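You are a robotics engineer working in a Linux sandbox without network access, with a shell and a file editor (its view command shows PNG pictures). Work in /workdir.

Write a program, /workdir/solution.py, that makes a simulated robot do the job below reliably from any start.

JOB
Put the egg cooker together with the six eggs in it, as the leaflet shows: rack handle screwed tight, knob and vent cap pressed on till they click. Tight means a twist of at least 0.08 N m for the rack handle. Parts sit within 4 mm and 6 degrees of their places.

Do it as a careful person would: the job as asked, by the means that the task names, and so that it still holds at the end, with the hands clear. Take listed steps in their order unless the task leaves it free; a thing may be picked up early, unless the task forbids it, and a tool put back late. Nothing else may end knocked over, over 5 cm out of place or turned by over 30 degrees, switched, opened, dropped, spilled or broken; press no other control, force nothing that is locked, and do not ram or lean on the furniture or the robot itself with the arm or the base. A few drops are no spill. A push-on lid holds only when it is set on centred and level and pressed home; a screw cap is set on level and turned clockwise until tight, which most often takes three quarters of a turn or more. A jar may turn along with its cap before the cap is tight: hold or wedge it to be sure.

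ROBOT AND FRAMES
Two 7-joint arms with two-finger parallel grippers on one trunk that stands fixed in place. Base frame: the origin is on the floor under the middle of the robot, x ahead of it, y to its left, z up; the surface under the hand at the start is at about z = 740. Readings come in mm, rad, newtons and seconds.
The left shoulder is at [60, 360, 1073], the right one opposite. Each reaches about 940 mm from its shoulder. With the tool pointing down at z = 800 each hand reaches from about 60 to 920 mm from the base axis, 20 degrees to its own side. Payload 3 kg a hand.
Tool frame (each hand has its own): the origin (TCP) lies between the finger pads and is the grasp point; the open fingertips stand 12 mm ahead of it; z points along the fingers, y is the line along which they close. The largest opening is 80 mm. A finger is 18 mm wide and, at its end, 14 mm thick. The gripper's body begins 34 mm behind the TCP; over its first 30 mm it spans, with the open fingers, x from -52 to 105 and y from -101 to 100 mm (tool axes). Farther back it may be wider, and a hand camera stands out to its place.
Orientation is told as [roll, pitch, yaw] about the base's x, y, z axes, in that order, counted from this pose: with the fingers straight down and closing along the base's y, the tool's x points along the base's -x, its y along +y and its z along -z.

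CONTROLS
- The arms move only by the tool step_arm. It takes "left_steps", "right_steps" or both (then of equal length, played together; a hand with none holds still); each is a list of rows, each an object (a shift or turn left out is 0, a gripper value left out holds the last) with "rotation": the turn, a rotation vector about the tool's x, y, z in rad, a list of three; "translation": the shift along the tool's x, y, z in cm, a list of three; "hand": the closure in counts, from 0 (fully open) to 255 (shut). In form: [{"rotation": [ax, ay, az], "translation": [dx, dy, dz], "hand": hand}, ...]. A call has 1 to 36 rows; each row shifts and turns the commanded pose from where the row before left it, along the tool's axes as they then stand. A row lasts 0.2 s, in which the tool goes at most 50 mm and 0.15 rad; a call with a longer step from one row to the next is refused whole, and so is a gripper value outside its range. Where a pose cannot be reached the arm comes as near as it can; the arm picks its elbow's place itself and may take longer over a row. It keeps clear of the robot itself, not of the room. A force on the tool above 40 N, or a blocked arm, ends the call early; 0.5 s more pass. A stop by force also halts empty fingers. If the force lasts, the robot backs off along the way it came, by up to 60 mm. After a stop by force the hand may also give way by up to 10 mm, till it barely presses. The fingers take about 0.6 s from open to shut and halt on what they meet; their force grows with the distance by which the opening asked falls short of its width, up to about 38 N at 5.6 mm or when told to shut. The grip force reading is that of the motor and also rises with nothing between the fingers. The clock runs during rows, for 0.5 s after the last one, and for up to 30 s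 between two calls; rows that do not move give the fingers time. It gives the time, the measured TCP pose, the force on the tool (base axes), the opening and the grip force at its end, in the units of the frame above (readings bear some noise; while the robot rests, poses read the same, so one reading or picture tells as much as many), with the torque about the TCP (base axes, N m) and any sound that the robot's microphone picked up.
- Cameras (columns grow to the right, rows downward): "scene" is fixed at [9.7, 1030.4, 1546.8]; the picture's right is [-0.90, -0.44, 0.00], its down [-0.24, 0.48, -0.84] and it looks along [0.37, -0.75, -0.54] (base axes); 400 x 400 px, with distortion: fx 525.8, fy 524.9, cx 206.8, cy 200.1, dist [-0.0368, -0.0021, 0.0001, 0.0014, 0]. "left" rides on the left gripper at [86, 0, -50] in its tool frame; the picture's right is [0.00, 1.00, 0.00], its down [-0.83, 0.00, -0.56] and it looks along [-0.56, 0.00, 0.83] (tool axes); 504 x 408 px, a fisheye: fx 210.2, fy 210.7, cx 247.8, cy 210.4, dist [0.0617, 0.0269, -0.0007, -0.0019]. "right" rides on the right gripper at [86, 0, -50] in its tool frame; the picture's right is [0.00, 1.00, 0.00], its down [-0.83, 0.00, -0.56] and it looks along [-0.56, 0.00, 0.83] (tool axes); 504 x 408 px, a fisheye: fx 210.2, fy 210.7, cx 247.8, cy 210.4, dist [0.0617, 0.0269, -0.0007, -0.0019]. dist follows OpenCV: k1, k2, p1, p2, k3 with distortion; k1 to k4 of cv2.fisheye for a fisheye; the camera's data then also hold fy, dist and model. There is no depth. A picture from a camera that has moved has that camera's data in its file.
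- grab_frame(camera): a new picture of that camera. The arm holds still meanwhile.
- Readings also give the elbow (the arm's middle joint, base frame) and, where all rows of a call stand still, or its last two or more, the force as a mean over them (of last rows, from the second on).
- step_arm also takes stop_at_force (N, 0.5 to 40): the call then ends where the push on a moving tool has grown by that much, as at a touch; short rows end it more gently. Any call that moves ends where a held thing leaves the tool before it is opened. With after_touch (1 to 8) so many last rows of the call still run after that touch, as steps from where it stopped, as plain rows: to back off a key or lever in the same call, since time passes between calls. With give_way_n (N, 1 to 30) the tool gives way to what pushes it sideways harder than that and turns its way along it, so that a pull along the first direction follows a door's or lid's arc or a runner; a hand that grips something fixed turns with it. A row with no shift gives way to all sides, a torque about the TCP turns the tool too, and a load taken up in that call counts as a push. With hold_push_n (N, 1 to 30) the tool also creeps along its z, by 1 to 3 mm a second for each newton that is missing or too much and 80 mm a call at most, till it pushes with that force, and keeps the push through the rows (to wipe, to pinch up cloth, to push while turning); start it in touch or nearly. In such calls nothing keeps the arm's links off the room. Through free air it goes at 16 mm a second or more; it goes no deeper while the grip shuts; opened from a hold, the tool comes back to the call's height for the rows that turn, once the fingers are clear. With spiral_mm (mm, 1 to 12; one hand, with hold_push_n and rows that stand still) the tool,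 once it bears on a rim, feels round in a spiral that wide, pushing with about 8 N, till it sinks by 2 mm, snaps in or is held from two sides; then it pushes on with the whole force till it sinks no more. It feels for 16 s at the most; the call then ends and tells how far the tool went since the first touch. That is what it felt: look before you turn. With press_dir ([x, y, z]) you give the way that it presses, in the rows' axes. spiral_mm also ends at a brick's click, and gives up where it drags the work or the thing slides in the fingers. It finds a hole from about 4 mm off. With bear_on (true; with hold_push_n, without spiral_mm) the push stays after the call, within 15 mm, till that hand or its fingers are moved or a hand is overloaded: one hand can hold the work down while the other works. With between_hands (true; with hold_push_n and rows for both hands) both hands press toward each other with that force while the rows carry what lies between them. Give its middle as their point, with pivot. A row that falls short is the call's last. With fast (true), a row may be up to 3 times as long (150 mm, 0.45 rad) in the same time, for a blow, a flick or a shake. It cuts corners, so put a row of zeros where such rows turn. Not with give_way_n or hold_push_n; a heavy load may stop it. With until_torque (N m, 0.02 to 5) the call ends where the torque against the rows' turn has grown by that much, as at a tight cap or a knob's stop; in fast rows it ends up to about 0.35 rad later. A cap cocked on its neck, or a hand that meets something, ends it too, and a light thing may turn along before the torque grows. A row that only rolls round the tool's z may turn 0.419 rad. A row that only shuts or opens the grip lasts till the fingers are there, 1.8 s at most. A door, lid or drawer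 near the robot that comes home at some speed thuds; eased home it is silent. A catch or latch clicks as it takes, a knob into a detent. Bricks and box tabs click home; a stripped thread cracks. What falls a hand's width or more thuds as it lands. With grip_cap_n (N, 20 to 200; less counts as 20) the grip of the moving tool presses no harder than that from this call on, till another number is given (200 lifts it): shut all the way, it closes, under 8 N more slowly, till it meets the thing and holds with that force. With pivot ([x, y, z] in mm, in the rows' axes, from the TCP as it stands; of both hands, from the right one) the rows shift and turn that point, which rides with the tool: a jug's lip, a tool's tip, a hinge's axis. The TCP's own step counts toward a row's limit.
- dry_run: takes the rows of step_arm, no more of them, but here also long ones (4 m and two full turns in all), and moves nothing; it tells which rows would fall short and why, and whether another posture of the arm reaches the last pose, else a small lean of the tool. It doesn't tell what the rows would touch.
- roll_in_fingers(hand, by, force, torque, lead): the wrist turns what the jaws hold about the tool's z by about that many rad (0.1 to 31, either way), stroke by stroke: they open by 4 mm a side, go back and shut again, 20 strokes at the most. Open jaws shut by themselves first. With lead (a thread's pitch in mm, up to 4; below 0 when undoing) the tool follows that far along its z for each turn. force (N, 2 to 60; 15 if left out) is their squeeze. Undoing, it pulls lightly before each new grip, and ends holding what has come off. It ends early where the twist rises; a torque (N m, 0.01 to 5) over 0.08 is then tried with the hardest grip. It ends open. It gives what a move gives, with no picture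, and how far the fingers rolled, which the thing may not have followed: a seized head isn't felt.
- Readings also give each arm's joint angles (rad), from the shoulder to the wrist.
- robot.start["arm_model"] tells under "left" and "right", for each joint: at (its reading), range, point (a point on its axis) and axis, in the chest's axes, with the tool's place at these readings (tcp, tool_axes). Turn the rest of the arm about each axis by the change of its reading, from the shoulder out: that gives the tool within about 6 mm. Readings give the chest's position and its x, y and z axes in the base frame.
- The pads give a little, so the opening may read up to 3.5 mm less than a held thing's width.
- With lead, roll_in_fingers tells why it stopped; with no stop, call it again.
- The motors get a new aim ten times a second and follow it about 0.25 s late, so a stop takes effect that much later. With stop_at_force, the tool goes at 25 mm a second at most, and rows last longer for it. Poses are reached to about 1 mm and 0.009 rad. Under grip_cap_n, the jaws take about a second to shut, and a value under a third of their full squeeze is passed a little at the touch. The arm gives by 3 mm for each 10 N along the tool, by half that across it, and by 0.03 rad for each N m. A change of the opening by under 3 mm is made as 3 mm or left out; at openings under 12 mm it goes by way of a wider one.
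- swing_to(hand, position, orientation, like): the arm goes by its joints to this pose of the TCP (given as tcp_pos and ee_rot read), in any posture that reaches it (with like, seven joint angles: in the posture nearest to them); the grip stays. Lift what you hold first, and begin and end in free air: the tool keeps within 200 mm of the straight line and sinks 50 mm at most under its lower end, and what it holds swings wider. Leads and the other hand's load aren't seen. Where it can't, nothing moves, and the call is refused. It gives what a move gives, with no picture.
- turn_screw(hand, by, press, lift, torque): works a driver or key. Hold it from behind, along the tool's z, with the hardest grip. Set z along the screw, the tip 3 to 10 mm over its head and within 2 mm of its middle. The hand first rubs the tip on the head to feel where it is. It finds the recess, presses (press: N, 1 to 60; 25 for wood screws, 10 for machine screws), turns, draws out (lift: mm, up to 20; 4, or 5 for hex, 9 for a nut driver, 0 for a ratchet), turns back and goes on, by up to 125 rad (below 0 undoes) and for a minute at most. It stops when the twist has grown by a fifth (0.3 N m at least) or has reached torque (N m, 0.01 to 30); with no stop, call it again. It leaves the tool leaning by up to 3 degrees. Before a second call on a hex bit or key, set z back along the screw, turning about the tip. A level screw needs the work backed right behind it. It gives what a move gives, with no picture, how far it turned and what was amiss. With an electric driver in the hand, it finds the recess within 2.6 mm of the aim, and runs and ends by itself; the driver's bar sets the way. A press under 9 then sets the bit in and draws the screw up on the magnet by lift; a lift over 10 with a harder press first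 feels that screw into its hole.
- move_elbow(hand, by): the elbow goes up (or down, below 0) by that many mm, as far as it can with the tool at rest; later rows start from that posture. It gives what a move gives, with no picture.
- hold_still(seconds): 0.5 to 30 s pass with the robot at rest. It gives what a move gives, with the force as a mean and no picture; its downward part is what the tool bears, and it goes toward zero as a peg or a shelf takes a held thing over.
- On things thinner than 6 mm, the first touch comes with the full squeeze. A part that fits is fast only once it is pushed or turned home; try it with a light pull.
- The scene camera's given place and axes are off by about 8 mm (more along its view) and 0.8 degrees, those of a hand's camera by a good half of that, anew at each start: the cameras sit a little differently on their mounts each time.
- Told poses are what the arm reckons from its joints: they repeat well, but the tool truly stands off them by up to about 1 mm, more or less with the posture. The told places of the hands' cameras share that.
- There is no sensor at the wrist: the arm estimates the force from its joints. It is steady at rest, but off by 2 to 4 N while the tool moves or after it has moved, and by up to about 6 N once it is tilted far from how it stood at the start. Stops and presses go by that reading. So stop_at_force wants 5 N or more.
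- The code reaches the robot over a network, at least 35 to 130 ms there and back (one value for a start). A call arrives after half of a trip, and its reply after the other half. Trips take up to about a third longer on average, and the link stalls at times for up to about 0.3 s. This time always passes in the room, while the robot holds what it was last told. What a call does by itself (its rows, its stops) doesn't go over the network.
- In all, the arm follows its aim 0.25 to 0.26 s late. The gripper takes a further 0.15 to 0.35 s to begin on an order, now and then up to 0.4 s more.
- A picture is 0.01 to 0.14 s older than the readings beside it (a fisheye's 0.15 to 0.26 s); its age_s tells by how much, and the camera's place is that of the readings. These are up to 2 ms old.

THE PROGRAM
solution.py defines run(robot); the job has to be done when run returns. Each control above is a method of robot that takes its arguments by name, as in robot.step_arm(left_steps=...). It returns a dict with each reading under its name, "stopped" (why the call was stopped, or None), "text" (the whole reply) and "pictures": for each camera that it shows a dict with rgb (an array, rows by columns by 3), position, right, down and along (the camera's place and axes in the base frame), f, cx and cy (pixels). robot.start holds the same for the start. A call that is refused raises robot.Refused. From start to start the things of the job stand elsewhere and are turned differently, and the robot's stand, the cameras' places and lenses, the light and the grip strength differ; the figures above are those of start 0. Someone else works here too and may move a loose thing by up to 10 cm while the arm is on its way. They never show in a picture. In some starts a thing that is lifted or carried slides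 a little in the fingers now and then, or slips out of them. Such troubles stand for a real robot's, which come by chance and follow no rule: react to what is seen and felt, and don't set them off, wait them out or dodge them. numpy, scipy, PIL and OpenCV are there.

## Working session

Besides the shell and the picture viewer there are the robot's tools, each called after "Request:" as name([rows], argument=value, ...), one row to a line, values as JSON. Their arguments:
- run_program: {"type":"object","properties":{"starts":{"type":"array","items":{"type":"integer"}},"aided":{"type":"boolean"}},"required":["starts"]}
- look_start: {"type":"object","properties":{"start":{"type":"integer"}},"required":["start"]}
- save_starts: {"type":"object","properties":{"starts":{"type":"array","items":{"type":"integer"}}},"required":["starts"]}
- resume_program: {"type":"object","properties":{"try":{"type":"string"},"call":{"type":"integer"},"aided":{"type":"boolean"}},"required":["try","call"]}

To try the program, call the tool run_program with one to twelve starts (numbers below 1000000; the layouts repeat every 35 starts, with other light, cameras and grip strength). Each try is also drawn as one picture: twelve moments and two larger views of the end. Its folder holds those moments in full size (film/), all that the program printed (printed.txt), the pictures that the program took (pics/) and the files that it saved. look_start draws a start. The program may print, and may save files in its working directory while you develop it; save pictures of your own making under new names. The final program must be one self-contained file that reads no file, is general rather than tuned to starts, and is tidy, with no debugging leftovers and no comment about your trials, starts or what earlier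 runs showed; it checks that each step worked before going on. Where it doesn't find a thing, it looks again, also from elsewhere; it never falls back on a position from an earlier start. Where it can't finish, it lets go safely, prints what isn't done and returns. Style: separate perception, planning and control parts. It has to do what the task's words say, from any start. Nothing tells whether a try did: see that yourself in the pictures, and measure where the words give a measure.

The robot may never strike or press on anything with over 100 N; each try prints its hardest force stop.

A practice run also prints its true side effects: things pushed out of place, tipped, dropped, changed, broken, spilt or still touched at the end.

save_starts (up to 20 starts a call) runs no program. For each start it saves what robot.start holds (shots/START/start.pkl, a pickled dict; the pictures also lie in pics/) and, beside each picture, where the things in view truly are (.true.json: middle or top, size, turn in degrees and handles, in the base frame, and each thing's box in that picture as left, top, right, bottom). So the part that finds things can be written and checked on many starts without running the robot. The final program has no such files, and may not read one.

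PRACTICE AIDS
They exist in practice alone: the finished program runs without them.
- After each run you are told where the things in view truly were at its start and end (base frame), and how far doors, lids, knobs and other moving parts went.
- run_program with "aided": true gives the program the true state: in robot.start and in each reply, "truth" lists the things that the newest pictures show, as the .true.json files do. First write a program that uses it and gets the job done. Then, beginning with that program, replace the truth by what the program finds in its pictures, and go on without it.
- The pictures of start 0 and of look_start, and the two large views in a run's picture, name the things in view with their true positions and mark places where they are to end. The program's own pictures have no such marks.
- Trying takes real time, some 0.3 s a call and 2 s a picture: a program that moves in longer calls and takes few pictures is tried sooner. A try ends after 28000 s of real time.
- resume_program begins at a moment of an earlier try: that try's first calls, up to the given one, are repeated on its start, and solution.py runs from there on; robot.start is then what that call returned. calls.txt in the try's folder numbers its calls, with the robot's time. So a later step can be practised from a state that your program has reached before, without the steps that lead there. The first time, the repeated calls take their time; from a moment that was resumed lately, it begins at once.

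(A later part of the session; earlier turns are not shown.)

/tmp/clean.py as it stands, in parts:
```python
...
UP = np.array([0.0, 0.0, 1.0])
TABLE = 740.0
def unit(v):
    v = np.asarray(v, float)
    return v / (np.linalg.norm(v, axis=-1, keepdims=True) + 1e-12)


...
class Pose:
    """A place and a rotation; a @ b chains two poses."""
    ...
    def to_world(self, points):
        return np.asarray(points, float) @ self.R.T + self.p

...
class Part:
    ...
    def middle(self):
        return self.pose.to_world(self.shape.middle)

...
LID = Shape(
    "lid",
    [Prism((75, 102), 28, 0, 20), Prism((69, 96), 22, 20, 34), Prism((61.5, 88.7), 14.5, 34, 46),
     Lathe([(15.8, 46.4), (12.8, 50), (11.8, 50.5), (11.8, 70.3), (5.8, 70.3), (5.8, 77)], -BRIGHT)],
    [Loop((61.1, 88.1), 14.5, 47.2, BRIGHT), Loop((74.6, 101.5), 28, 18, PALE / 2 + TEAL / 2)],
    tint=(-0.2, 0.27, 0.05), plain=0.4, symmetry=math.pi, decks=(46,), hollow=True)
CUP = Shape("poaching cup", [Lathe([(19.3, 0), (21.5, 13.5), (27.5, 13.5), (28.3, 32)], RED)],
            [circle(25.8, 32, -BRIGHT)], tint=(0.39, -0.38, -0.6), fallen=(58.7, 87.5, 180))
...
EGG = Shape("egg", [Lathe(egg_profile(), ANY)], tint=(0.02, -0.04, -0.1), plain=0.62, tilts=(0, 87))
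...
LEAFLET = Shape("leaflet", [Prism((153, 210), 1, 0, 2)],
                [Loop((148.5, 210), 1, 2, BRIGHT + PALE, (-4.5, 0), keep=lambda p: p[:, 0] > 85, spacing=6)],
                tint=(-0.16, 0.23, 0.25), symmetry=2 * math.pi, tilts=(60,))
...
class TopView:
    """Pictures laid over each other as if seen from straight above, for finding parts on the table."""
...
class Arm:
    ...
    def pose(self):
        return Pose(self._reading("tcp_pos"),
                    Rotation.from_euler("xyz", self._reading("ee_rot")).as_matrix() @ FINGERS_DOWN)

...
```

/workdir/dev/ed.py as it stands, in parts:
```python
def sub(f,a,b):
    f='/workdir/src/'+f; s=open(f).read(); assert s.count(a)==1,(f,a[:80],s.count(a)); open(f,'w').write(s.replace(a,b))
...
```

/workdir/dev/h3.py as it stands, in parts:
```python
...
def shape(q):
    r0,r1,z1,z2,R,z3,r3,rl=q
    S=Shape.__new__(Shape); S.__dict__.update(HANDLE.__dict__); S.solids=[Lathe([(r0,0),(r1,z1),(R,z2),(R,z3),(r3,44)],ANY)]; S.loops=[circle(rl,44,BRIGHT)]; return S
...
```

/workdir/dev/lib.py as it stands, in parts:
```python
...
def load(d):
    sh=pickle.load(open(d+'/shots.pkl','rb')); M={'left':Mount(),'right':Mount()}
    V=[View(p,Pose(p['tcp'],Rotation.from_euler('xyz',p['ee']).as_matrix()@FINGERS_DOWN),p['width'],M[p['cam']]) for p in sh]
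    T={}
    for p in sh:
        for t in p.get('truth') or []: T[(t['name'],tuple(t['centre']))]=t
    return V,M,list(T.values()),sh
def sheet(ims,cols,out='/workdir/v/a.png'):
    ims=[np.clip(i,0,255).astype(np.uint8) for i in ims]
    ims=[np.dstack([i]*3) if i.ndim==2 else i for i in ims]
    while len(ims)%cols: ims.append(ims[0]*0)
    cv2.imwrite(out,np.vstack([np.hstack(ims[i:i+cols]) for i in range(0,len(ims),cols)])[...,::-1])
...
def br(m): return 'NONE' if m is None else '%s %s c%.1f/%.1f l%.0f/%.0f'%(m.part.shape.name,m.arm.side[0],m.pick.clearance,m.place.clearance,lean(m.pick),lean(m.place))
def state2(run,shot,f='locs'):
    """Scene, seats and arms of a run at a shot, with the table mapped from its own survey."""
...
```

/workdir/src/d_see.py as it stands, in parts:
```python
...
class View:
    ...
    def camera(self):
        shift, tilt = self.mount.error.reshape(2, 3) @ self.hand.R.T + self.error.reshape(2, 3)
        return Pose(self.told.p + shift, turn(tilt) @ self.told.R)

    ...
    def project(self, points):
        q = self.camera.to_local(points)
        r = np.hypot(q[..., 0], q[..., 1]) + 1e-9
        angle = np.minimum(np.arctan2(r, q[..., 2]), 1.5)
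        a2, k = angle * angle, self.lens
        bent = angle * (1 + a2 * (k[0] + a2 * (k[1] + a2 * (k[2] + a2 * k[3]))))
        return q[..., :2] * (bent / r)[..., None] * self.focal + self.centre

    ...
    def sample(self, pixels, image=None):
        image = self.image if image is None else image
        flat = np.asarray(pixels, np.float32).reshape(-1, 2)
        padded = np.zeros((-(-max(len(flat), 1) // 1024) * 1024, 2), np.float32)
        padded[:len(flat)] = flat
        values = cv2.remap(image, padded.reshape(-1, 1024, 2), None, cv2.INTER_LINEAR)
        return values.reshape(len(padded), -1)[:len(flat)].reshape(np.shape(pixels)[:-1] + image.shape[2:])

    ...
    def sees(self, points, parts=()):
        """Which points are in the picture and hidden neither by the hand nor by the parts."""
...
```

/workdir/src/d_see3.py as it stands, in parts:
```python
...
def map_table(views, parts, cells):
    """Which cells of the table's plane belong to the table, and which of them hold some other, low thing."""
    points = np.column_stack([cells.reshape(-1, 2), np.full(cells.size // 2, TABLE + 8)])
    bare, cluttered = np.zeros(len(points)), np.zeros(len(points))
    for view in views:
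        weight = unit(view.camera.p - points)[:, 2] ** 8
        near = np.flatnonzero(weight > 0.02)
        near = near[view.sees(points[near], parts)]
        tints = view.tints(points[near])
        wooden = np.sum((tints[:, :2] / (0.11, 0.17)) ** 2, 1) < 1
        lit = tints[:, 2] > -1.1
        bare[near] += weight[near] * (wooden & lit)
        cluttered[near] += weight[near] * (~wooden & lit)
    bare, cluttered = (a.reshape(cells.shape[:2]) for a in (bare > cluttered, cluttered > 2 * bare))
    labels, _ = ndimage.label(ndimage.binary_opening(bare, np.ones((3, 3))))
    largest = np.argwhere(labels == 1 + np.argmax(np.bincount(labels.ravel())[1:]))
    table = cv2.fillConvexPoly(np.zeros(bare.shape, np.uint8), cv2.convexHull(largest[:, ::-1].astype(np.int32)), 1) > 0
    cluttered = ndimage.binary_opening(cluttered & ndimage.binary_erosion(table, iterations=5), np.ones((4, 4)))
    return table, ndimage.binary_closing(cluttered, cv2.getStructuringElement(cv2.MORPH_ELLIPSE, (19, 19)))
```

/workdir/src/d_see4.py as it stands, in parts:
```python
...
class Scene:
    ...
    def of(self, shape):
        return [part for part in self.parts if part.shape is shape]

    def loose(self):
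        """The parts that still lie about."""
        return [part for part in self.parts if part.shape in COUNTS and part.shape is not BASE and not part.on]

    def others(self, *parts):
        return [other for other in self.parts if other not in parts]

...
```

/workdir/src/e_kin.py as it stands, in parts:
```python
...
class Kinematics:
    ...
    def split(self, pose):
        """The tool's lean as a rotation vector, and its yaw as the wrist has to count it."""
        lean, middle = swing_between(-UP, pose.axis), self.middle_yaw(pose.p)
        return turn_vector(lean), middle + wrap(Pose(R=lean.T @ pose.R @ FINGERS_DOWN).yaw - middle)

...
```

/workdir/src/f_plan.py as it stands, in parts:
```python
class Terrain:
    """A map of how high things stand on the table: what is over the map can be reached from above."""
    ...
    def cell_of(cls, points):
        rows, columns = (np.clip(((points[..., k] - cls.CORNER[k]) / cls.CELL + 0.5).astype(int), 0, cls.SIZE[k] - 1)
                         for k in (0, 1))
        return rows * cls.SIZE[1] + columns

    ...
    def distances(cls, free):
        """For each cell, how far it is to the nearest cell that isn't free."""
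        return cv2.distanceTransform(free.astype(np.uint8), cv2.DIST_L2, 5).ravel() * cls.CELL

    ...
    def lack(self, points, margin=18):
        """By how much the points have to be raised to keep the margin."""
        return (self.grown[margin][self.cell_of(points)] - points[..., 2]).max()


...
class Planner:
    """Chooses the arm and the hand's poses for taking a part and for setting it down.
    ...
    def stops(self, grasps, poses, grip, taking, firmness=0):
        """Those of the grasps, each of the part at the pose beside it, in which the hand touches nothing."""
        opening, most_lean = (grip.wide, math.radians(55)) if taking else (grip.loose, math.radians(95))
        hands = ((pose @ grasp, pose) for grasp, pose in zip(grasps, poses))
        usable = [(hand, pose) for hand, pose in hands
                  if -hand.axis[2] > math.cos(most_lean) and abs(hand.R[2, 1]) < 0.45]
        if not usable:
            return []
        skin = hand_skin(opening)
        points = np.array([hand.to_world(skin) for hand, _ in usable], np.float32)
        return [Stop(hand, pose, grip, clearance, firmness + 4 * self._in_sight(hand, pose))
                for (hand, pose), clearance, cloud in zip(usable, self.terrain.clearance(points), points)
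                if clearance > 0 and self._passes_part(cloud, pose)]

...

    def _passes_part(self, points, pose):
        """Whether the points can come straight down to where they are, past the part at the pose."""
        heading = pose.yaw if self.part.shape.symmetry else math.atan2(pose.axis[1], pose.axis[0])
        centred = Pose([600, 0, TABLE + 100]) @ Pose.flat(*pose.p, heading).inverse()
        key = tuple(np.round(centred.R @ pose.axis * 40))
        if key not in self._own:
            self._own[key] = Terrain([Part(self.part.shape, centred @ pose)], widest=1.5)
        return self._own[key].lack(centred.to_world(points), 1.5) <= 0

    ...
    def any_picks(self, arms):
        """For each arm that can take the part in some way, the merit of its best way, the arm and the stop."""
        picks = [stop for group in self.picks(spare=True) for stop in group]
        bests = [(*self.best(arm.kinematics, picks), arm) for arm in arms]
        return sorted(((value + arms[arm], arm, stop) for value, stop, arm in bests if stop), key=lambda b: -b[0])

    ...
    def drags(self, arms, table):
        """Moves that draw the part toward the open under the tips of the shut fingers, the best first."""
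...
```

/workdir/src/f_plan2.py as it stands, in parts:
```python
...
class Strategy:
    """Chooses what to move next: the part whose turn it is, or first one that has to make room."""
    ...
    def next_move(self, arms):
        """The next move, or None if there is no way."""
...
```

View /workdir/v/a.png

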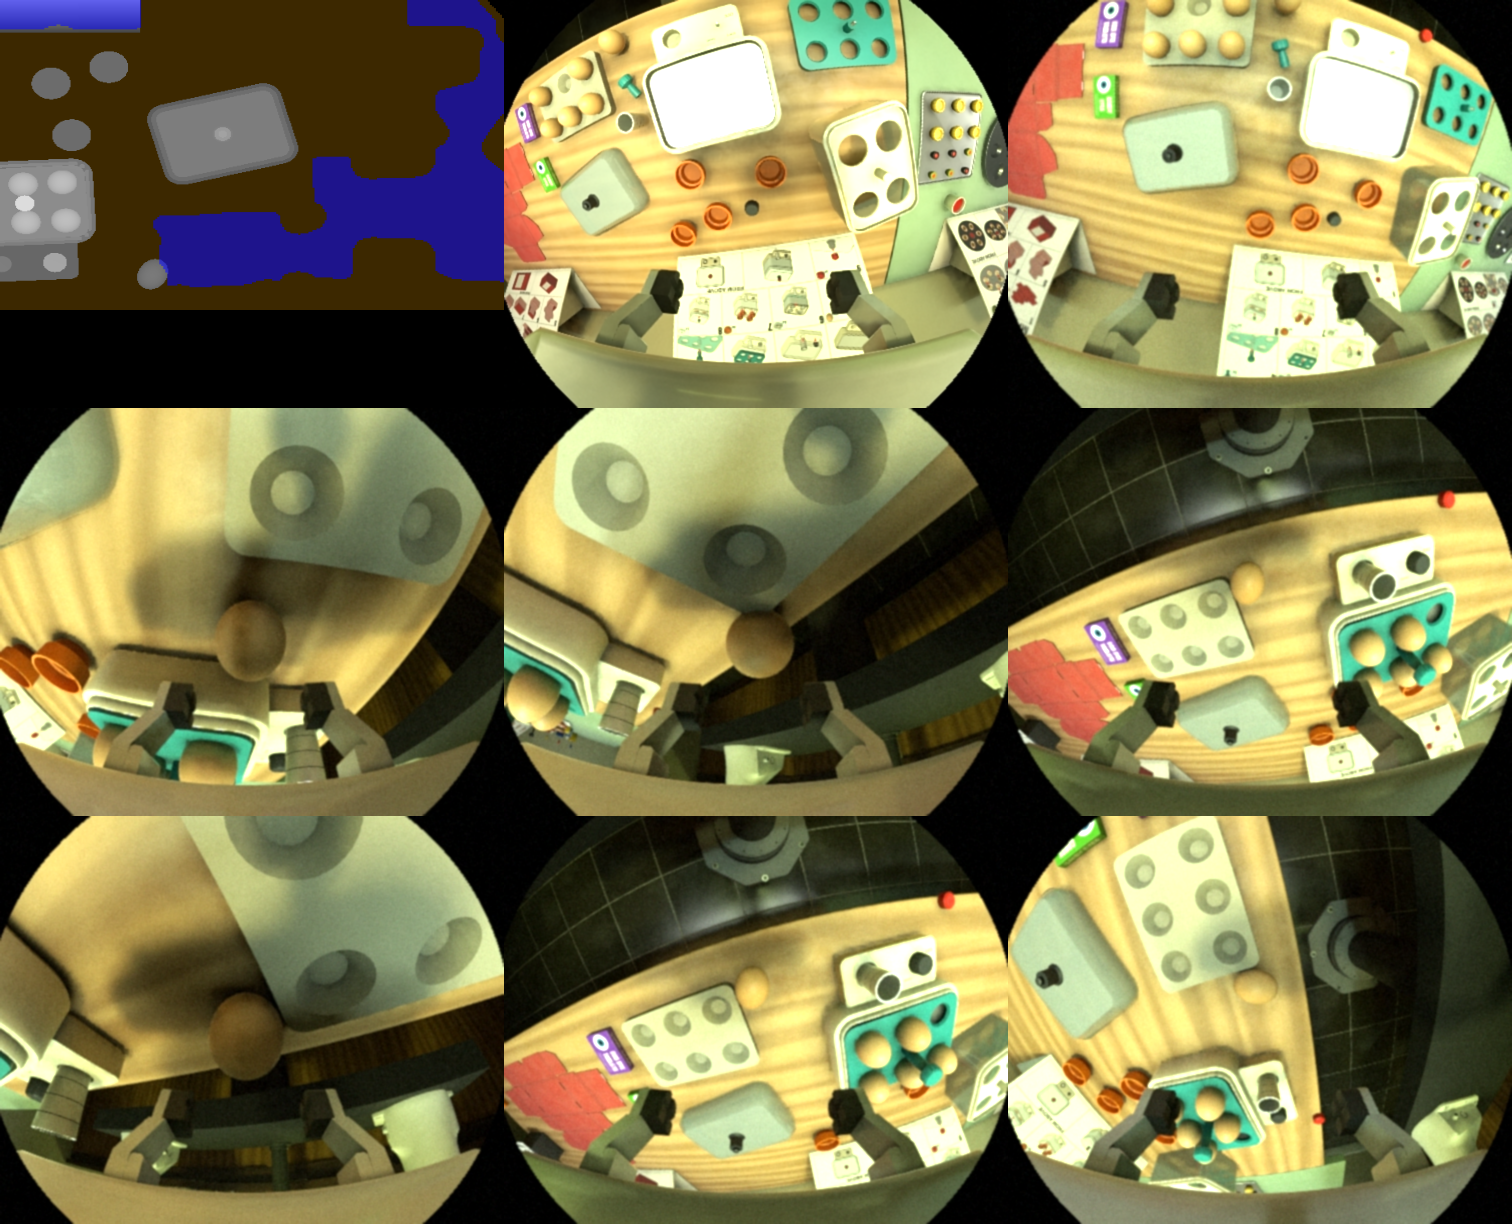

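```bash
cd /workdir; cat > /tmp/a.py <<'E'
exec(open('/workdir/dev/lib.py').read())
sc,seats,arms=state2('026_123',78)
st=Strategy(sc,seats)
m=st.next_move(arms); print(br(m),m.place.part_pose.to_world(EGG.middle))
T=Terrain(sc.others(m.part),sc.clutter)
print(Terrain.distances(T.heights<TABLE)[Terrain.cell_of(np.array([[431,-151.]]))])
V=sc.V; print(len(V))
top=TopView(V,(380,-420),(680,-20),1.5) if 0 else None
ims=[]
g=np.dstack(np.mgrid[680:380:-0.75,-20:-420:-0.75]); pts=np.dstack([g,np.full(g.shape[:2],TABLE+14)])
cl=sc.clutter.ravel()[Terrain.cell_of(pts)]
for i in (2,4,5,7,8,9):
    im=V[i].sample(V[i].project(pts)).copy(); e=cl^ndimage.binary_erosion(cl); im[e]=(0,0,255); ims.append(im)
sheet(ims,3)
E
OMP_NUM_THREADS=1 python3 /tmp/a.py; sed -n 1,34p runs/026_start123/log.txt | grep '^>' 
```

```text
egg r c12.0/18.0 l4/13 [445.   255.   761.11]
[9.89]
10
> leaflet [(0.81, array([978.,  92., 873.])), (0.24, array([935., 208., 873.]))]
> find water beaker 0.65 [590.2 -89.6 773. ] 0.0
> find rack handle 0.75 [525.  -91.2 752. ] 1.38
> find timer knob 0.9 [806.   82.9 749. ] 0.0
> find vent cap 0.72 [399.6 168.4 747.4] 0.0
> find egg 0.86 [ 458.1 -177.2  770.5] 0.0
> find egg 0.84 [ 466.2 -300.9  771.2] 0.0
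> find egg 0.82 [ 530.  -172.6  770.7] 0.0
> find egg 0.8 [ 538.  -296.4  770.2] 0.0
> find egg 0.75 [ 534.1 -234.6  770.1] 0.0
> find egg 0.67 [436.9 -99.9 767. ] 0.0
```

View /workdir/v/a.png

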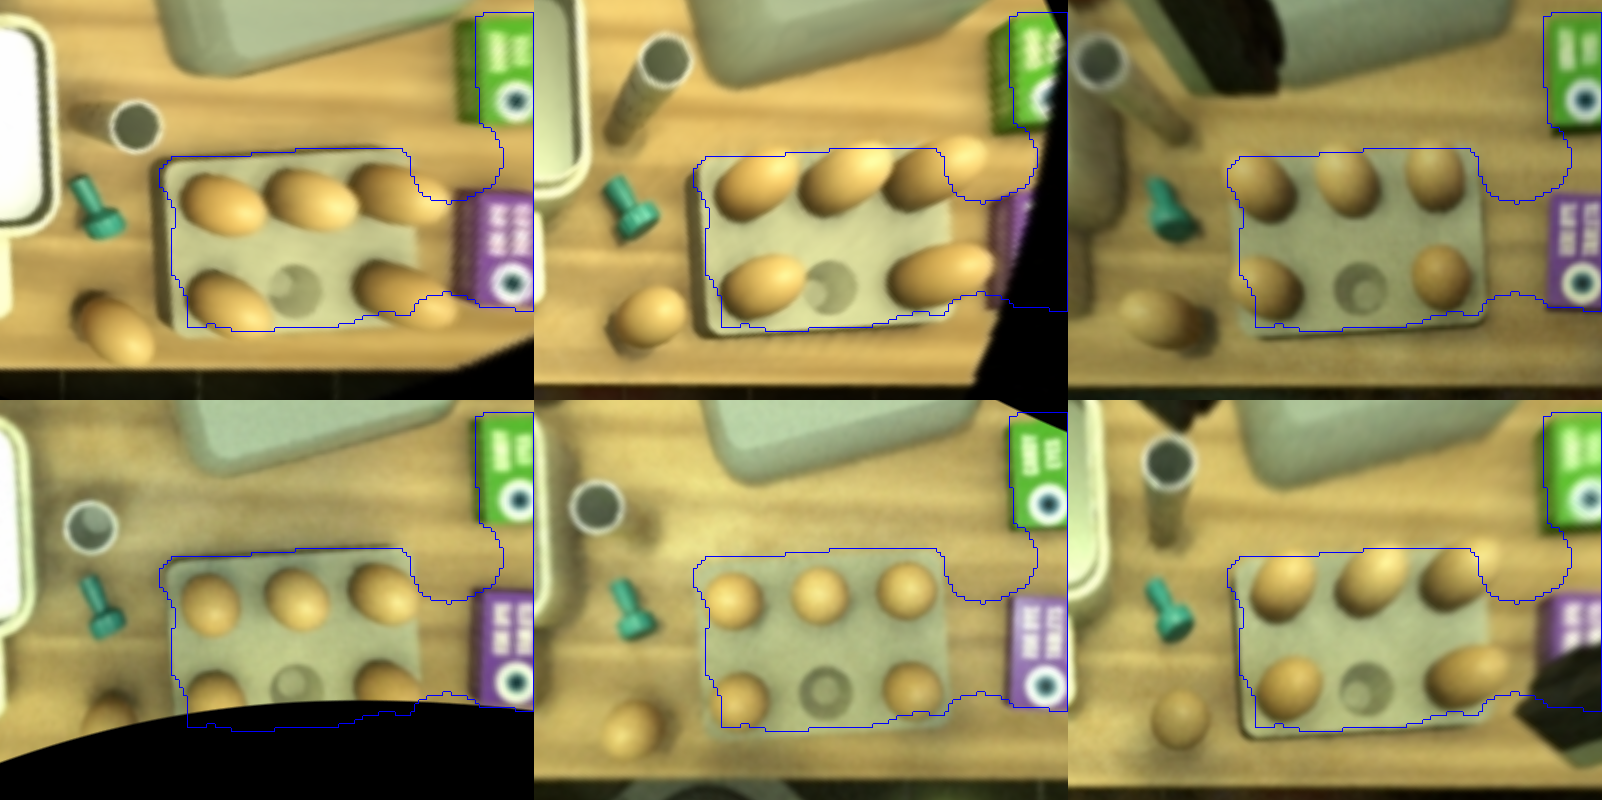

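```bash
cd /workdir; sed -n 379,437p runs/026_start123/log.txt | grep '^>\|shot' | cut -c1-150; for d in runs/026_*; do echo $d $(grep -c TROUBLE $d/log.txt) $(grep '^>   locate rack [0-9]' $d/log.txt | awk '{print $4}' | sort -n | head -4 | tr '\n' ' '); grep TROUBLE $d/log.txt | sort | uniq -c | cut -c1-100; done
```

```text
> plan egg seat right 23.3 [(6.0, array([ 538., -296.,  775.]), 0, 10), (9.0, array([615., 116., 818.]), 0, 114)]
#250 shot 70 right 
>   locate egg 0.73 [-0.6 -0.8  0.5] [ 0.   0.  -6.9]
#257 shot 71 right 
>   held egg [0.4  0.47 0.62 0.4  0.49] [-0.9  0.5 -1.7] [-0.1  4.3  0. ]
>   locate rack 0.52 [0.  0.3 0.5] [-0.  -0.   0.2]
>   touch -0.9
#263 shot 72 right 
>   locate egg 0.82 [ 0.4 -0.3 -0.3] [ 3.2  1.4 -0. ]
> SEATED egg True [-0.2   0.7  -1.27] 3.9 q3 0.569
#265 shot 73 right 
>   locate rack 0.5 [-0.3  0.8 -0.4] [-0.  -0.  -0.1]
>   lean 0.83 0.1
>   locate rack 0.51 [ 0.3 -0.5  0.3] [-0.   0.  -0.1]
>   lean 0.72 4.5
> LEAN 4.5
> plan egg seat left 24.8 [(12.0, array([616., 116., 818.]), 4, -76), (9.0, array([615., 116., 818.]), 0, -66)]
#269 shot 74 left 
>   locate egg 0.94 [-0.   2.1  0. ] [ 0.  -0.   1.3]
#275 shot 75 left 
>   held egg [0.83 0.73 0.72 0.44 0.35] [ 0.2 -0.   0.6] [0.4 0.1 0. ]
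>   locate rack 0.6 [ 0.5  2.4 -0.1] [-0.  -0.   0.9]
>   touch -0.1
#281 shot 76 left 
>   locate egg 0.9 [ 0.2 -0.4 -0.1] [-0.4 -0.4 -0. ]
> SEATED egg True [ 0.3  -1.1  -0.17] 0.5 q3 0.293
#283 shot 77 left 
>   locate rack 0.59 [-0.4 -0.  -0. ] [ 0.   0.  -0.5]
>   lean 0.89 -0.2
>   locate rack 0.48 [0.2 1.1 0. ] [ 0.  -0.  -0.1]
>   lean 0.88 0.9
> LEAN 0.9
runs/026_start112 0 0.32 0.36 0.38 0.44
runs/026_start113 6 0.32 0.36 0.38 0.4
      6 > TROUBLE there is no way to go on with the poaching cup
runs/026_start114 1 0.29 0.33 0.43 0.45
      1 > TROUBLE the poaching cup isn't where it was
runs/026_start115 0 0.31 0.32 0.35 0.38
runs/026_start116 2 0.28 0.31 0.4 0.4
      1 > TROUBLE stopped in row 12 (right hand): the held thing left the tool; the commanded pose i
      1 > TROUBLE the egg slipped out of the fingers
runs/026_start117 3 0.2 0.22 0.29 0.36
      1 > TROUBLE stopped in row 4 (right hand): the held thing left the tool; the commanded pose is
      1 > TROUBLE the egg slipped out of the fingers
      1 > TROUBLE the poaching cup can't be set down as it lies in the fingers
runs/026_start118 1 0.24 0.25 0.39 0.52
      1 > TROUBLE the poaching cup isn't where it was
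runs/026_start119 1 0.3 0.33 0.44 0.47
      1 > TROUBLE the poaching cup isn't where it was
runs/026_start120 1 0.27 0.29 0.31 0.31
      1 > TROUBLE the right arm fell short
runs/026_start121 2 0.34 0.38 0.4 0.43
      2 > TROUBLE the vent cap can't be set down as it lies in the fingers
runs/026_start122 1 0.23 0.28 0.41 0.49
      1 > TROUBLE the timer knob isn't where it was
runs/026_start123 20 0.26 0.4 0.4 0.4
      1 > TROUBLE stopped in row 4 (left hand): the held thing left the tool; the commanded pose is 
      1 > TROUBLE stopped in row 7 (left hand): the held thing left the tool; the commanded pose is 
      2 > TROUBLE the egg slipped out of the fingers
     14 > TROUBLE the hand didn't get round the egg
      1 > TROUBLE the rack handle can't be taken where it lies
      1 > TROUBLE the rack isn't where it was
```

```bash
cd /workdir; for s in 117 118 120 122; do echo == $s; grep -n -B3 -A2 '^>   locate rack 0.2' runs/026_start$s/log.txt | cut -c1-130 | head -16; done; echo; grep -n -B5 -A1 'TROUBLE' runs/026_start120/log.txt | cut -c1-230
```

```text
== 117
274-#176 step r 2  t422.4 [487.5, -27.3, 842.7] [-0.3, 0.2, 110.2] F [-0.4, 0.7, 0.4] w 41.2 g 17.8  
275-#177 shot 46 right 
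276->   held egg [0.7  0.6  0.54 0.31 0.48] [-0.3  0.7 -0.4] [ 0.   0.2 -0. ]
277:>   locate rack 0.29 [ 0.2 -0.5  0.8] [ 0.  -0.  -0.4]
278-#178 step r 3  t423.9 [491.9, -19.2, 829.9] [-0.5, -0.5, 110.2] F [0.0, 1.0, 0.7] w 41.2 g 17.8  
279-#179 step r 12 {'stop_at_force': 5} t426.5 [492.1, -18.7, 818.2] [-0.1, -0.2, 110.1] F [-0.7, 2.1, 1.7] w 41.2 g 18.1 stopped 
--
384-#247 shot 64 left 
385-#248 step l 13  t563.2 [527.1, 41.3, 957.5] [-0.1, 5.6, 11.4] F [0.6, 1.4, 0.8] w 80.1 g 0.1  
386-#249 shot 65 left 
387:>   locate rack 0.22 [-0.1  1.4  0. ] [-0.   0.   0.6]
388->   locate base 0.62 [0.2 0.9 0. ] [0. 0. 0.]
389:>   locate rack 0.2 [-0.4  0.6  0. ] [-0.   0.   0.4]
390->   locate water beaker 0.55 [ 0.5 -1.2 -1. ] [ 0.2  0.9 -0. ]
391->   locate egg 0.76 [ 1.  -1.  -2.3] [ 1.3  3.7 -0.1]
== 118
342-#217 shot 53 left 
343-#218 step l 13  t531.7 [579.2, -110.9, 957.3] [0.2, 5.6, 3.7] F [1.6, -0.4, 0.5] w 79.9 g 0.1  
344-#219 shot 54 left 
345:>   locate rack 0.25 [-1.2  1.6  0. ] [ 0.  -0.   0.6]
346->   locate base 0.53 [ 0.8 -1.2  0. ] [0.  0.  0.1]
347:>   locate rack 0.24 [-2.1  3.   0. ] [ 0.  -0.   0.5]
348->   locate water beaker 0.5 [ 0.6 -0.5 -1.9] [-0.6 -0.2  0. ]
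349->   locate egg 0.78 [-1.   1.7 -1. ] [ 2.6  4.2 -0.4]
== 120
366-#233 shot 59 left 
367-#234 step l 13  t563.1 [578.5, -113.4, 957.0] [0.2, 5.9, 3.4] F [-0.6, 0.5, 2.0] w 80.0 g 0.0  
368-#235 shot 60 left 
369:>   locate rack 0.27 [-2.2  1.4  0. ] [-0.  -0.   0.3]
370->   locate base 0.59 [-1.7 -0.7  0. ] [0.  0.  0.2]
371:>   locate rack 0.29 [-0.   2.2  0. ] [-0.  -0.   0.3]
372->   locate water beaker 0.57 [0.9 0.1 1.6] [-1.4  2.3  0. ]
373->   locate egg 0.71 [ 1.3 -0.5  1.3] [-1.7  0.5 -0.1]
== 122
345-#215 shot 57 left 
346-#216 step l 13  t530.9 [524.6, 52.0, 957.5] [0.0, 5.8, 12.2] F [-1.9, -0.8, 0.0] w 79.2 g 0.0  
347-#217 shot 58 left 
348:>   locate rack 0.28 [0.4 2.9 0. ] [-0.   0.   0.9]
349->   locate base 0.68 [ 0.6 -0.9  0. ] [0. 0. 0.]
350:>   locate rack 0.23 [-1.5 -0.1  0. ] [-0.  -0.  -0.3]
351->   locate water beaker 0.58 [ 0.4 -0.3 -0.4] [-0.1 -0.6  0. ]
352->   locate egg 0.78 [-0.5 -1.2 -1.6] [1.2 1.9 0. ]

237-#151 step r 2  t393.6 [552.2, -408.3, 817.1] [0.3, -0.2, -35.7] F [-0.1, 2.7, -0.6] w 52.6 g 0.1  
238-#152 step r 10 {'stop_at_force': 8} t396.2 [552.1, -406.2, 776.5] [-0.2, -0.2, -35.7] F [-1.7, -0.3, 4.4] w 52.6 g 0.1  
239-#153 step r 1 {'grip_cap_n': 20} t397.6 [552.1, -406.5, 776.4] [-0.2, 0.3, -35.7] F [-0.8, 0.2, 3.4] w 41.0 g 18.0  
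240-#154 step r 4  t399.1 [551.8, -406.6, 791.6] [-0.2, 0.3, -35.7] F [0.2, 2.9, -0.7] w 41.0 g 18.3  
241-#155 step r 32  t405.5 [672.0, -76.2, 839.1] [-0.1, -0.4, -67.0] F [1.8, 1.4, 2.8] w 41.0 g 17.8  [('right hand out of reach, approached as far as the arm can', 'row 28 (row 28: joint 1, 7 at its end (1 is at the shoulder); sh
242:> TROUBLE the right arm fell short
243-#156 step r 1  t406.3 [672.2, -76.3, 839.6] [-0.2, -0.4, -67.0] F [0.8, 0.6, 1.9] w 41.0 g 17.9  
```

```bash
cd /workdir; grep -n -B14 -A14 'TROUBLE' runs/026_start121/log.txt | cut -c1-190 | head -90; echo; grep -n -B12 -A10 'TROUBLE the poach' runs/026_start117/log.txt | cut -c1-190
```

```text
514-#327 step r 14  t725.3 [398.1, -518.9, 1079.8] [0.2, 0.0, -0.2] F [0.4, 1.2, 0.0] w 29.6 g 0.0  
515-#328 step r 2  t726.3 [400.6, -520.6, 1079.7] [-0.5, 0.0, -0.1] F [-1.2, 0.6, -0.4] w 29.6 g 0.1  
516-#329 step l 21  t731.1 [364.1, 15.5, 777.3] [0.2, -10.0, -79.9] F [1.6, -1.3, 1.0] w 34.2 g 0.0  
517-#330 shot 78 left 
518->   locate vent cap 0.78 [-1.5  1.9 -0.1] [ 0.   0.  -1.4]
519-#331 step l 2  t732.2 [363.8, 16.0, 773.8] [0.2, -10.0, -79.9] F [1.3, -1.6, 2.0] w 34.2 g 0.1  
520-#332 step l 5 {'stop_at_force': 8} t733.8 [362.5, 16.8, 756.8] [-0.2, -9.7, -79.8] F [1.4, -0.8, 0.9] w 34.2 g 0.0  
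521-#333 step l 1 {'grip_cap_n': 200} t735.0 [363.1, 16.4, 757.1] [-0.2, -9.7, -79.8] F [1.3, -1.1, 0.9] w 22.9 g 30.4  
522-#334 step l 4  t736.4 [362.9, 16.8, 771.7] [-0.2, -9.7, -79.8] F [0.1, -0.9, 1.1] w 22.9 g 29.8  
523-#335 step l 19  t740.9 [481.5, -111.2, 988.1] [-0.3, -10.2, -79.9] F [-0.2, -1.8, 0.8] w 22.9 g 30.0  
524-#336 shot 79 left 
525->   held vent cap [0.32 0.33 0.28] [ 3.9  1.2 -4.6] [ 0.1 -0.2 -0. ]
526->   locate lid 0.54 [ 0.2 -0.7 -0.8] [ 0.  -0.  -0.2]
527->   replanned None
528:> TROUBLE the vent cap can't be set down as it lies in the fingers
529-#337 step l 1  t741.9 [481.5, -111.0, 988.2] [-0.3, -10.2, -79.9] F [-0.2, -1.7, 0.8] w 22.9 g 29.7  
530-#338 step l 21  t746.8 [362.6, 12.5, 771.3] [-0.1, -9.6, -79.9] F [1.0, -1.0, 1.3] w 22.9 g 30.0  
531-#339 shot 80 left 
532->   held vent cap [0.16 0.34 0.27] [-6.7  0.   5.5] [-0. -0.  0.]
533->   replanned None
534:> TROUBLE the vent cap can't be set down as it lies in the fingers
535-#340 step l 1  t747.8 [362.8, 12.5, 771.5] [-0.1, -9.6, -79.9] F [1.0, -1.1, 1.5] w 22.9 g 30.2  
536-#341 step l 17 {'stop_at_force': 5} t750.3 [362.8, 12.2, 756.9] [-0.2, -9.6, -79.9] F [0.1, -0.3, 0.4] w 22.9 g 30.1 stopped in row 10 (left hand): touch 
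537-#342 step l 10 {'stop_at_force': 5} t751.5 [362.8, 12.1, 756.9] [-0.1, -9.6, -79.9] F [0.4, -0.7, 0.8] w 22.9 g 29.9 stopped in row 3 (left hand): touch 
538-#343 step l 1  t752.9 [362.8, 12.1, 756.8] [-0.2, -9.6, -79.9] F [0.5, -0.7, 0.6] w 28.9 g 0.1  
539-#344 step l 5  t754.5 [362.6, 12.2, 776.6] [-0.1, -9.6, -79.9] F [0.7, -1.4, -0.7] w 28.9 g 0.1  
540-#345 step l 3  t755.7 [362.9, 11.7, 801.4] [-0.1, -9.6, -79.9] F [0.8, -1.4, 0.2] w 28.9 g 0.2  
541-#346 shot 81 left 
542-#347 step l 12  t758.8 [362.8, 11.6, 1020.2] [-0.1, -9.6, -79.9] F [1.7, -0.6, 1.0] w 28.9 g 0.3  
543-#348 step l 14  t762.5 [398.0, 520.2, 1081.6] [0.1, 0.0, 0.1] F [0.1, -1.4, 0.7] w 28.9 g 0.1  
544-#349 step l 2  t763.4 [400.0, 519.6, 1079.8] [0.1, 0.0, 0.0] F [0.4, -1.4, 1.7] w 28.9 g 0.1  
545-#350 step r 14  t766.9 [481.8, -111.2, 968.4] [0.1, 5.7, -15.4] F [0.9, 0.5, 0.0] w 79.3 g 0.1  
546-#351 shot 82 right 
547-#352 step r 13  t770.2 [482.4, -111.2, 967.1] [-0.1, 5.9, 76.5] F [-1.7, 0.9, -0.3] w 79.3 g 0.0  
548-#353 shot 83 right 

465-#297 step r 21  t665.6 [768.3, -101.3, 793.7] [0.1, 0.3, 17.1] F [0.0, 1.3, -0.3] w 66.4 g 0.0  
466-#298 shot 75 right 
467->   locate poaching cup 0.7 [-0.4  0.3 -0.2] [ 0.   0.  -0.5]
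468-#299 step r 2  t666.6 [767.5, -101.6, 789.5] [0.0, -0.1, 17.5] F [0.5, 1.7, 0.5] w 66.4 g 0.0  
469-#300 step r 4 {'stop_at_force': 8} t668.0 [767.1, -100.5, 777.4] [0.0, -0.2, 17.5] F [0.1, 1.0, 0.7] w 66.4 g 0.0  
470-#301 step r 1 {'grip_cap_n': 20} t669.5 [767.1, -100.4, 777.3] [0.0, -0.1, 16.9] F [0.5, 0.8, 0.4] w 54.9 g 17.6  
471-#302 step r 4  t670.9 [766.8, -100.7, 791.7] [0.0, -0.1, 16.9] F [0.5, 1.3, -1.1] w 54.9 g 18.3  
472-#303 step r 23  t676.2 [561.4, 92.1, 930.4] [0.1, -0.2, 10.6] F [0.7, 0.6, -0.1] w 54.3 g 16.4  
473-#304 shot 76 right 
474->   held poaching cup [0.21 0.51 0.44] [-0.2 -0.4 -5.9] [ 0.2  0.7 -0. ]
475->   locate upper tier 0.68 [-1.8 -0.3  1. ] [0.  0.  0.1]
476->   replanned None
477:> TROUBLE the poaching cup can't be set down as it lies in the fingers
478-#305 step r 1  t677.2 [561.5, 91.9, 930.2] [0.1, -0.2, 10.6] F [0.8, 0.6, -0.1] w 54.3 g 16.6  
479-#306 step r 24  t682.7 [766.7, -102.3, 790.3] [-0.1, -0.7, 16.9] F [0.7, 0.5, 0.5] w 54.3 g 17.3  
480-#307 shot 77 right 
481->   held poaching cup [0.56 0.46 0.4 ] [0.5 0.5 0.1] [-0.1  0.2  0. ]
482-#308 step r 3  t684.0 [767.8, -101.0, 777.5] [0.2, -1.1, 16.9] F [1.2, 1.0, 1.5] w 54.3 g 16.9  
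483-#309 step r 9 {'stop_at_force': 5} t685.9 [767.5, -100.9, 771.9] [0.2, -1.0, 16.9] F [1.2, 1.3, 2.8] w 54.3 g 16.4 stopped in row 7 (right hand): touch 
484-#310 step r 1  t687.2 [767.5, -100.8, 771.9] [0.2, -1.0, 16.9] F [1.3, 1.3, 2.5] w 61.3 g 0.0  
485-#311 step r 5  t688.8 [767.1, -101.0, 792.1] [0.2, -1.0, 16.9] F [2.2, 0.5, -0.6] w 61.3 g 0.0  
486-#312 step r 3  t690.0 [767.6, -101.0, 816.9] [0.2, -1.0, 16.9] F [0.1, 0.7, -0.8] w 61.3 g 0.0  
487-#313 shot 78 right 
```

```bash
cd /workdir; cat dev/crop.py | head -20; python3 dev/crop.py 60 4 3 026_121:79:h 026_121:80:h 026_117:76:h; grep -h '  held vent' runs/026_*/log.txt runs/025_*/log.txt | cut -c1-100
```

```text
exec(open('/workdir/dev/lib.py').read())
# crop.py half k cols run:shot:x,y,z|h ...
half,k,cols=map(int,sys.argv[1:4]); ims=[]; cache={}
for a in sys.argv[4:]:
    r,s,c=a.split(':'); d='/workdir/runs/'+r.replace('_','_start')
    if d not in cache: cache[d]=pickle.load(open(d+'/shots.pkl','rb'))
    p=cache[d][int(s)]; v=View(p,Pose(p['tcp'],Rotation.from_euler('xyz',p['ee']).as_matrix()@FINGERS_DOWN),p['width'],Mount())
    c=v.hand.to_world([0,0,10]) if c=='h' else np.array(eval(c),float)
    im=draw(v,[],half=half,k=k,centre=c); cv2.putText(im,a,(3,14),0,.45,(255,255,0),1); ims.append(im)
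sheet(ims,cols)
>   held vent cap [0.36 0.24 0.2 ] [-0.3  0.5  0.1] [ 0.  0. -0.]
>   held vent cap [0.53 0.44 0.35] [-1.6 -0.5  0.1] [ 0.   0.2 -0. ]
>   held vent cap [0.47 0.39 0.33] [ 0.3  0.  -0.4] [-0.  -0.1  0. ]
>   held vent cap [0.59 0.51 0.43] [-1.   0.6  0.6] [ 0.   0.2 -0. ]
>   held vent cap [0.18 0.12 0.13] [0. 0. 0.] [0. 0. 0.]
>   held vent cap [0.8  0.68 0.61] [-0.2  0.4  0.2] [-0.  -0.1 -0. ]
>   held vent cap [0.8  0.72 0.64] [ 0.1  1.  -0.5] [-0. -0. -0.]
>   held vent cap [0.63 0.47 0.4 ] [-0.9  0.7  0.2] [-0.   0.1  0. ]
>   held vent cap [0.32 0.33 0.28] [ 3.9  1.2 -4.6] [ 0.1 -0.2 -0. ]
>   held vent cap [0.16 0.34 0.27] [-6.7  0.   5.5] [-0. -0.  0.]
>   held vent cap [0.85 0.73 0.67] [-1.7 -0.8  1. ] [0. 0. 0.]
>   held vent cap [0.8  0.73 0.65] [-0.9  0.7  0.1] [-0.1  0.1 -0. ]
>   held vent cap [0.7  0.6  0.55] [ 0.5  0.3 -0.1] [-0.   0.1 -0. ]
>   held vent cap [0.84 0.75 0.57] [-1.2  0.7  0.6] [-0.   0.1 -0. ]
>   held vent cap [0.27 0.21 0.11] [0. 0. 0.] [0. 0. 0.]
>   held vent cap [0.73 0.69 0.62] [ 0.7 -0.6 -0.3] [-0.  -0.3  0. ]
>   held vent cap [0.67 0.61 0.54] [-0.4 -0.3  0.8] [ 0.  -0.1  0. ]
>   held vent cap [0.81 0.71 0.51] [-1.1  0.2  0.2] [ 0.   0.1 -0. ]
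>   held vent cap [0.7  0.61 0.53] [-0.9 -0.1  0.6] [-0.   0.1 -0. ]
>   held vent cap [0.81 0.65 0.66] [ 0.4 -0.4 -1.4] [ 0.2 -0.4 -0.1]
>   held vent cap [0.89 0.75 0.68] [-0.5  0.3  0.2] [-0.   0.1  0. ]
>   held vent cap [0.74 0.62 0.42] [-1.4 -0.2  0.8] [-0.1  0.1 -0. ]
```

View /workdir/v/a.png

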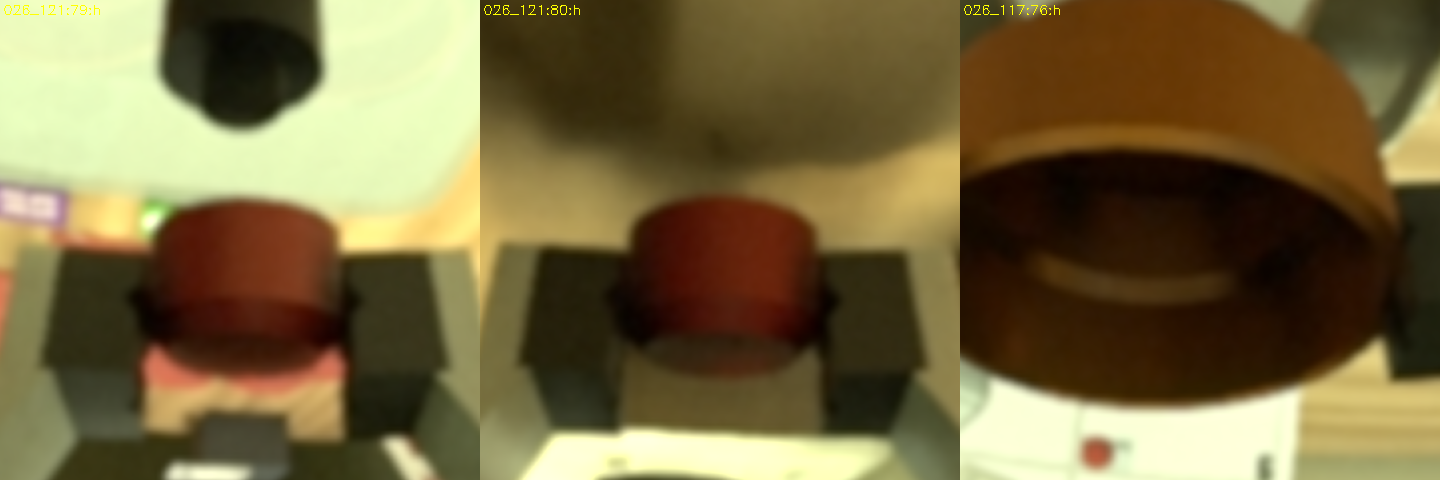

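```bash
cd /workdir; cp -r src /tmp/src_026; for d in runs/02[1256]_*; do grep -h "^> plan\|isn't where\|EXAMINED" $d/log.txt | grep -B1 -A1 "isn't where" | grep -v '^--' | awk '/^> plan/{match($0,/array\(\[[^]]*\]/); a=substr($0,RSTART+6,RLENGTH-6); n=$3" "$4} /EXAMINED/{match($0,/\] \[[^]]*\]/); print n,a,"->",substr($0,RSTART+2,RLENGTH-2)}'; done
```

```text
rack seat [500., 270., 774.] -> [570.6 247.8 766. ]
poaching cup [ 836., -210.,  777.] -> [ 855.1 -296.8  755.8]
poaching cup [722., -27., 777.] -> [678.3  12.  756.7]
poaching cup [733., 130., 777.] -> [791.8 151.6 755.3]
egg seat [ 466., -429.,  773.] -> [ 465.8 -430.   761.8]
vent cap [ 401., -160.,  760.] -> [ 401.2 -156.4  750.4]
poaching cup [767., -60., 769.] -> [819.3 -81.2 757.3]
upper tier [695., 240., 846.] -> [759.3 261.8 799. ]
poaching cup [ 805., -140.,  777.] -> [848.5 -78.9 757. ]
poaching cup [636., 256., 775.] -> [634.9 256.  754.6]
egg seat [450.,  -5., 823.] -> [448.5  -2.5 811.6]
poaching cup [770., 286., 777.] -> [809.5 349.9 754.2]
egg seat [ 465., -429.,  773.] -> [ 465.4 -430.6  762.3]
egg seat [ 506., -389.,  767.] -> [ 504.5 -392.2  761.5]
poaching cup [809., -66., 777.] -> [ 807.3 -118.9  756.7]
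poaching cup [ 491., -226.,  777.] -> [ 498.5 -153.1  755.8]
poaching cup [707., -91., 777.] -> [ 727.4 -159.2  757. ]
poaching cup [385., 195., 777.] -> [414.5 148.6 758.3]
timer knob [787.,  93., 758.] -> [787.9  94.6 747.7]
egg seat [ 460., -143.,  767.] -> [ 455.4 -136.6  761. ]
```

```bash
cd /workdir; cat > /tmp/e.py <<'E'
exec(open('/workdir/dev/ed.py').read())
sub('f_plan.py','''if clearance > 0 and self._passes_part(cloud, pose)]''','''if clearance > 0 and self._passes_part(cloud, pose, 1.5 if taking else 0)]''')
sub('f_plan.py','''def _passes_part(self, points, pose):''','''def _passes_part(self, points, pose, margin):''')
sub('f_plan.py','''lack(centred.to_world(points), 1.5) <= 0''','''lack(centred.to_world(points), margin) <= 0''')
E
cat dev/ed.py; python3 /tmp/e.py; grep -n "_passes_part" src/*.py
cat > dev/zone.py <<'E'
exec(open('/workdir/dev/lib.py').read())
run,shot=sys.argv[1].split(':')
sc,seats,arms=state2(run,int(shot))
c=[p for p in sc.loose() if p.shape is CUP][0]
for p in sc.loose():
    if p.shape is CUP and p is not c: sc.parts.remove(p)
print(seats[0].part.pose.p.round(),sc.of(LEAFLET)[0].middle.round(),sc.of(LID)[0].middle.round())
ys=range(-240,321,40); print('    ',*['%4d'%y for y in ys])
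for x in range(900,740,-20):
    row=[]
    for y in ys:
        c.pose=Pose([x,y,TABLE]); pl=Planner(c,sc.others(c),sc.clutter)
        if pl.terrain.lack(c.skin+UP*3,1.5)>0: row.append('   #'); continue
        pk=pl.any_picks(arms)
        if not pk: row.append('   D' if next(pl.drags(arms,sc.table),None) else '   -'); continue
        row.append('%4d'%max(p[2].clearance for p in pk))
    print(x,'',*row,flush=True)
E
OMP_NUM_THREADS=1 timeout 560 python3 dev/zone.py 026_113:66
```

```text
def sub(f,a,b):
    f='/workdir/src/'+f; s=open(f).read(); assert s.count(a)==1,(f,a[:80],s.count(a)); open(f,'w').write(s.replace(a,b))
def cut(f,a,z,b):
    """Replaces from a up to (not including) z."""
    f='/workdir/src/'+f; s=open(f).read(); assert s.count(a)==1,(f,a[:80],s.count(a)); i=s.index(a); j=s.index(z,i+1) if z else len(s); open(f,'w').write(s[:i]+b+s[j:])
src/f_plan.py:148:                if clearance > 0 and self._passes_part(cloud, pose, 1.5 if taking else 0)]
src/f_plan.py:157:    def _passes_part(self, points, pose, margin):
[619.  43. 740.] [990.  87. 873.] [ 776. -234.  778.]
     -240 -200 -160 -120  -80  -40    0   40   80  120  160  200  240  280  320
900    12   12    1    #    #    #    #    #    #    #    #    #    #    #   18
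880     #    #    #    9    -    -    -    #    -    4   12   18   18   18   18
860     #    #    #    #    4    -    -    #   12   18   18   18   18   18   18
840     #    #    #    #   18    3   12    #   18   18   18   18   18   18   18
820     #    #    #    #   18   18    9   12   18   18   18   18   18   18   18
800     #    #    #    #   18   18    9   18   12   18   18   18   18   18   18
780     #    #    #    #   18   12    -   18   18   12   18   18   18   18   18
760     #    #    #    #   18   12   12   12   18   12   12   18   18   18   18
```

```bash
cd /workdir; python3 - <<'E'
import json,glob,collections
c=collections.Counter()
for f in glob.glob('shots/*/pics/*.true.json'):
    d=json.load(open(f)); d=d if isinstance(d,list) else list(d.values())[0]
    for t in d: c[t['name']]+=1
print(c)
E
cat > /tmp/e.py <<'E'
exec(open('/workdir/dev/ed.py').read())
sub('d_see3.py','''    labels, _ = ndimage.label(ndimage.binary_opening(bare''','''    for egg in (part for part in parts if part.shape is EGG):
        around = np.linalg.norm(cells - egg.middle[:2], axis=2) < 36
        if cluttered[around].sum() > bare[around].sum():
            cluttered |= around  # the tray goes on where an egg hides it
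    labels, _ = ndimage.label(ndimage.binary_opening(bare''')
E
python3 /tmp/e.py
cat > dev/tray.py <<'E'
exec(open('/workdir/dev/lib.py').read())
ims=[]
for d in sorted(glob.glob('/workdir/runs/'+sys.argv[1])):
    run=d.split('/')[-1].replace('start',''); sc,seats,arms=state2(run,10); V=sc.V
    c=np.median([p.middle for p in sc.first if p.shape is EGG],0)
    g=np.dstack(np.mgrid[c[0]+150:c[0]-150:300j,c[1]+190:c[1]-190:380j]); pts=np.dstack([g,np.full(g.shape[:2],TABLE+18)])
    cl=sc.clutter.ravel()[Terrain.cell_of(pts)]
    v=max((v for v in V if v.sees(c[None])[0]),key=lambda v:unit(v.camera.p-c)[2]); im=v.sample(v.project(pts)).copy(); im[cl^ndimage.binary_erosion(cl)]=(0,0,255)
    cv2.putText(im,run,(3,14),0,.5,(255,0,0),1); ims.append(im)
sheet(ims,4)
E
OMP_NUM_THREADS=1 python3 dev/tray.py '026_*'
```

```text
Traceback (most recent call last):
  File "<stdin>", line 5, in <module>
TypeError: 'float' object is not iterable
```

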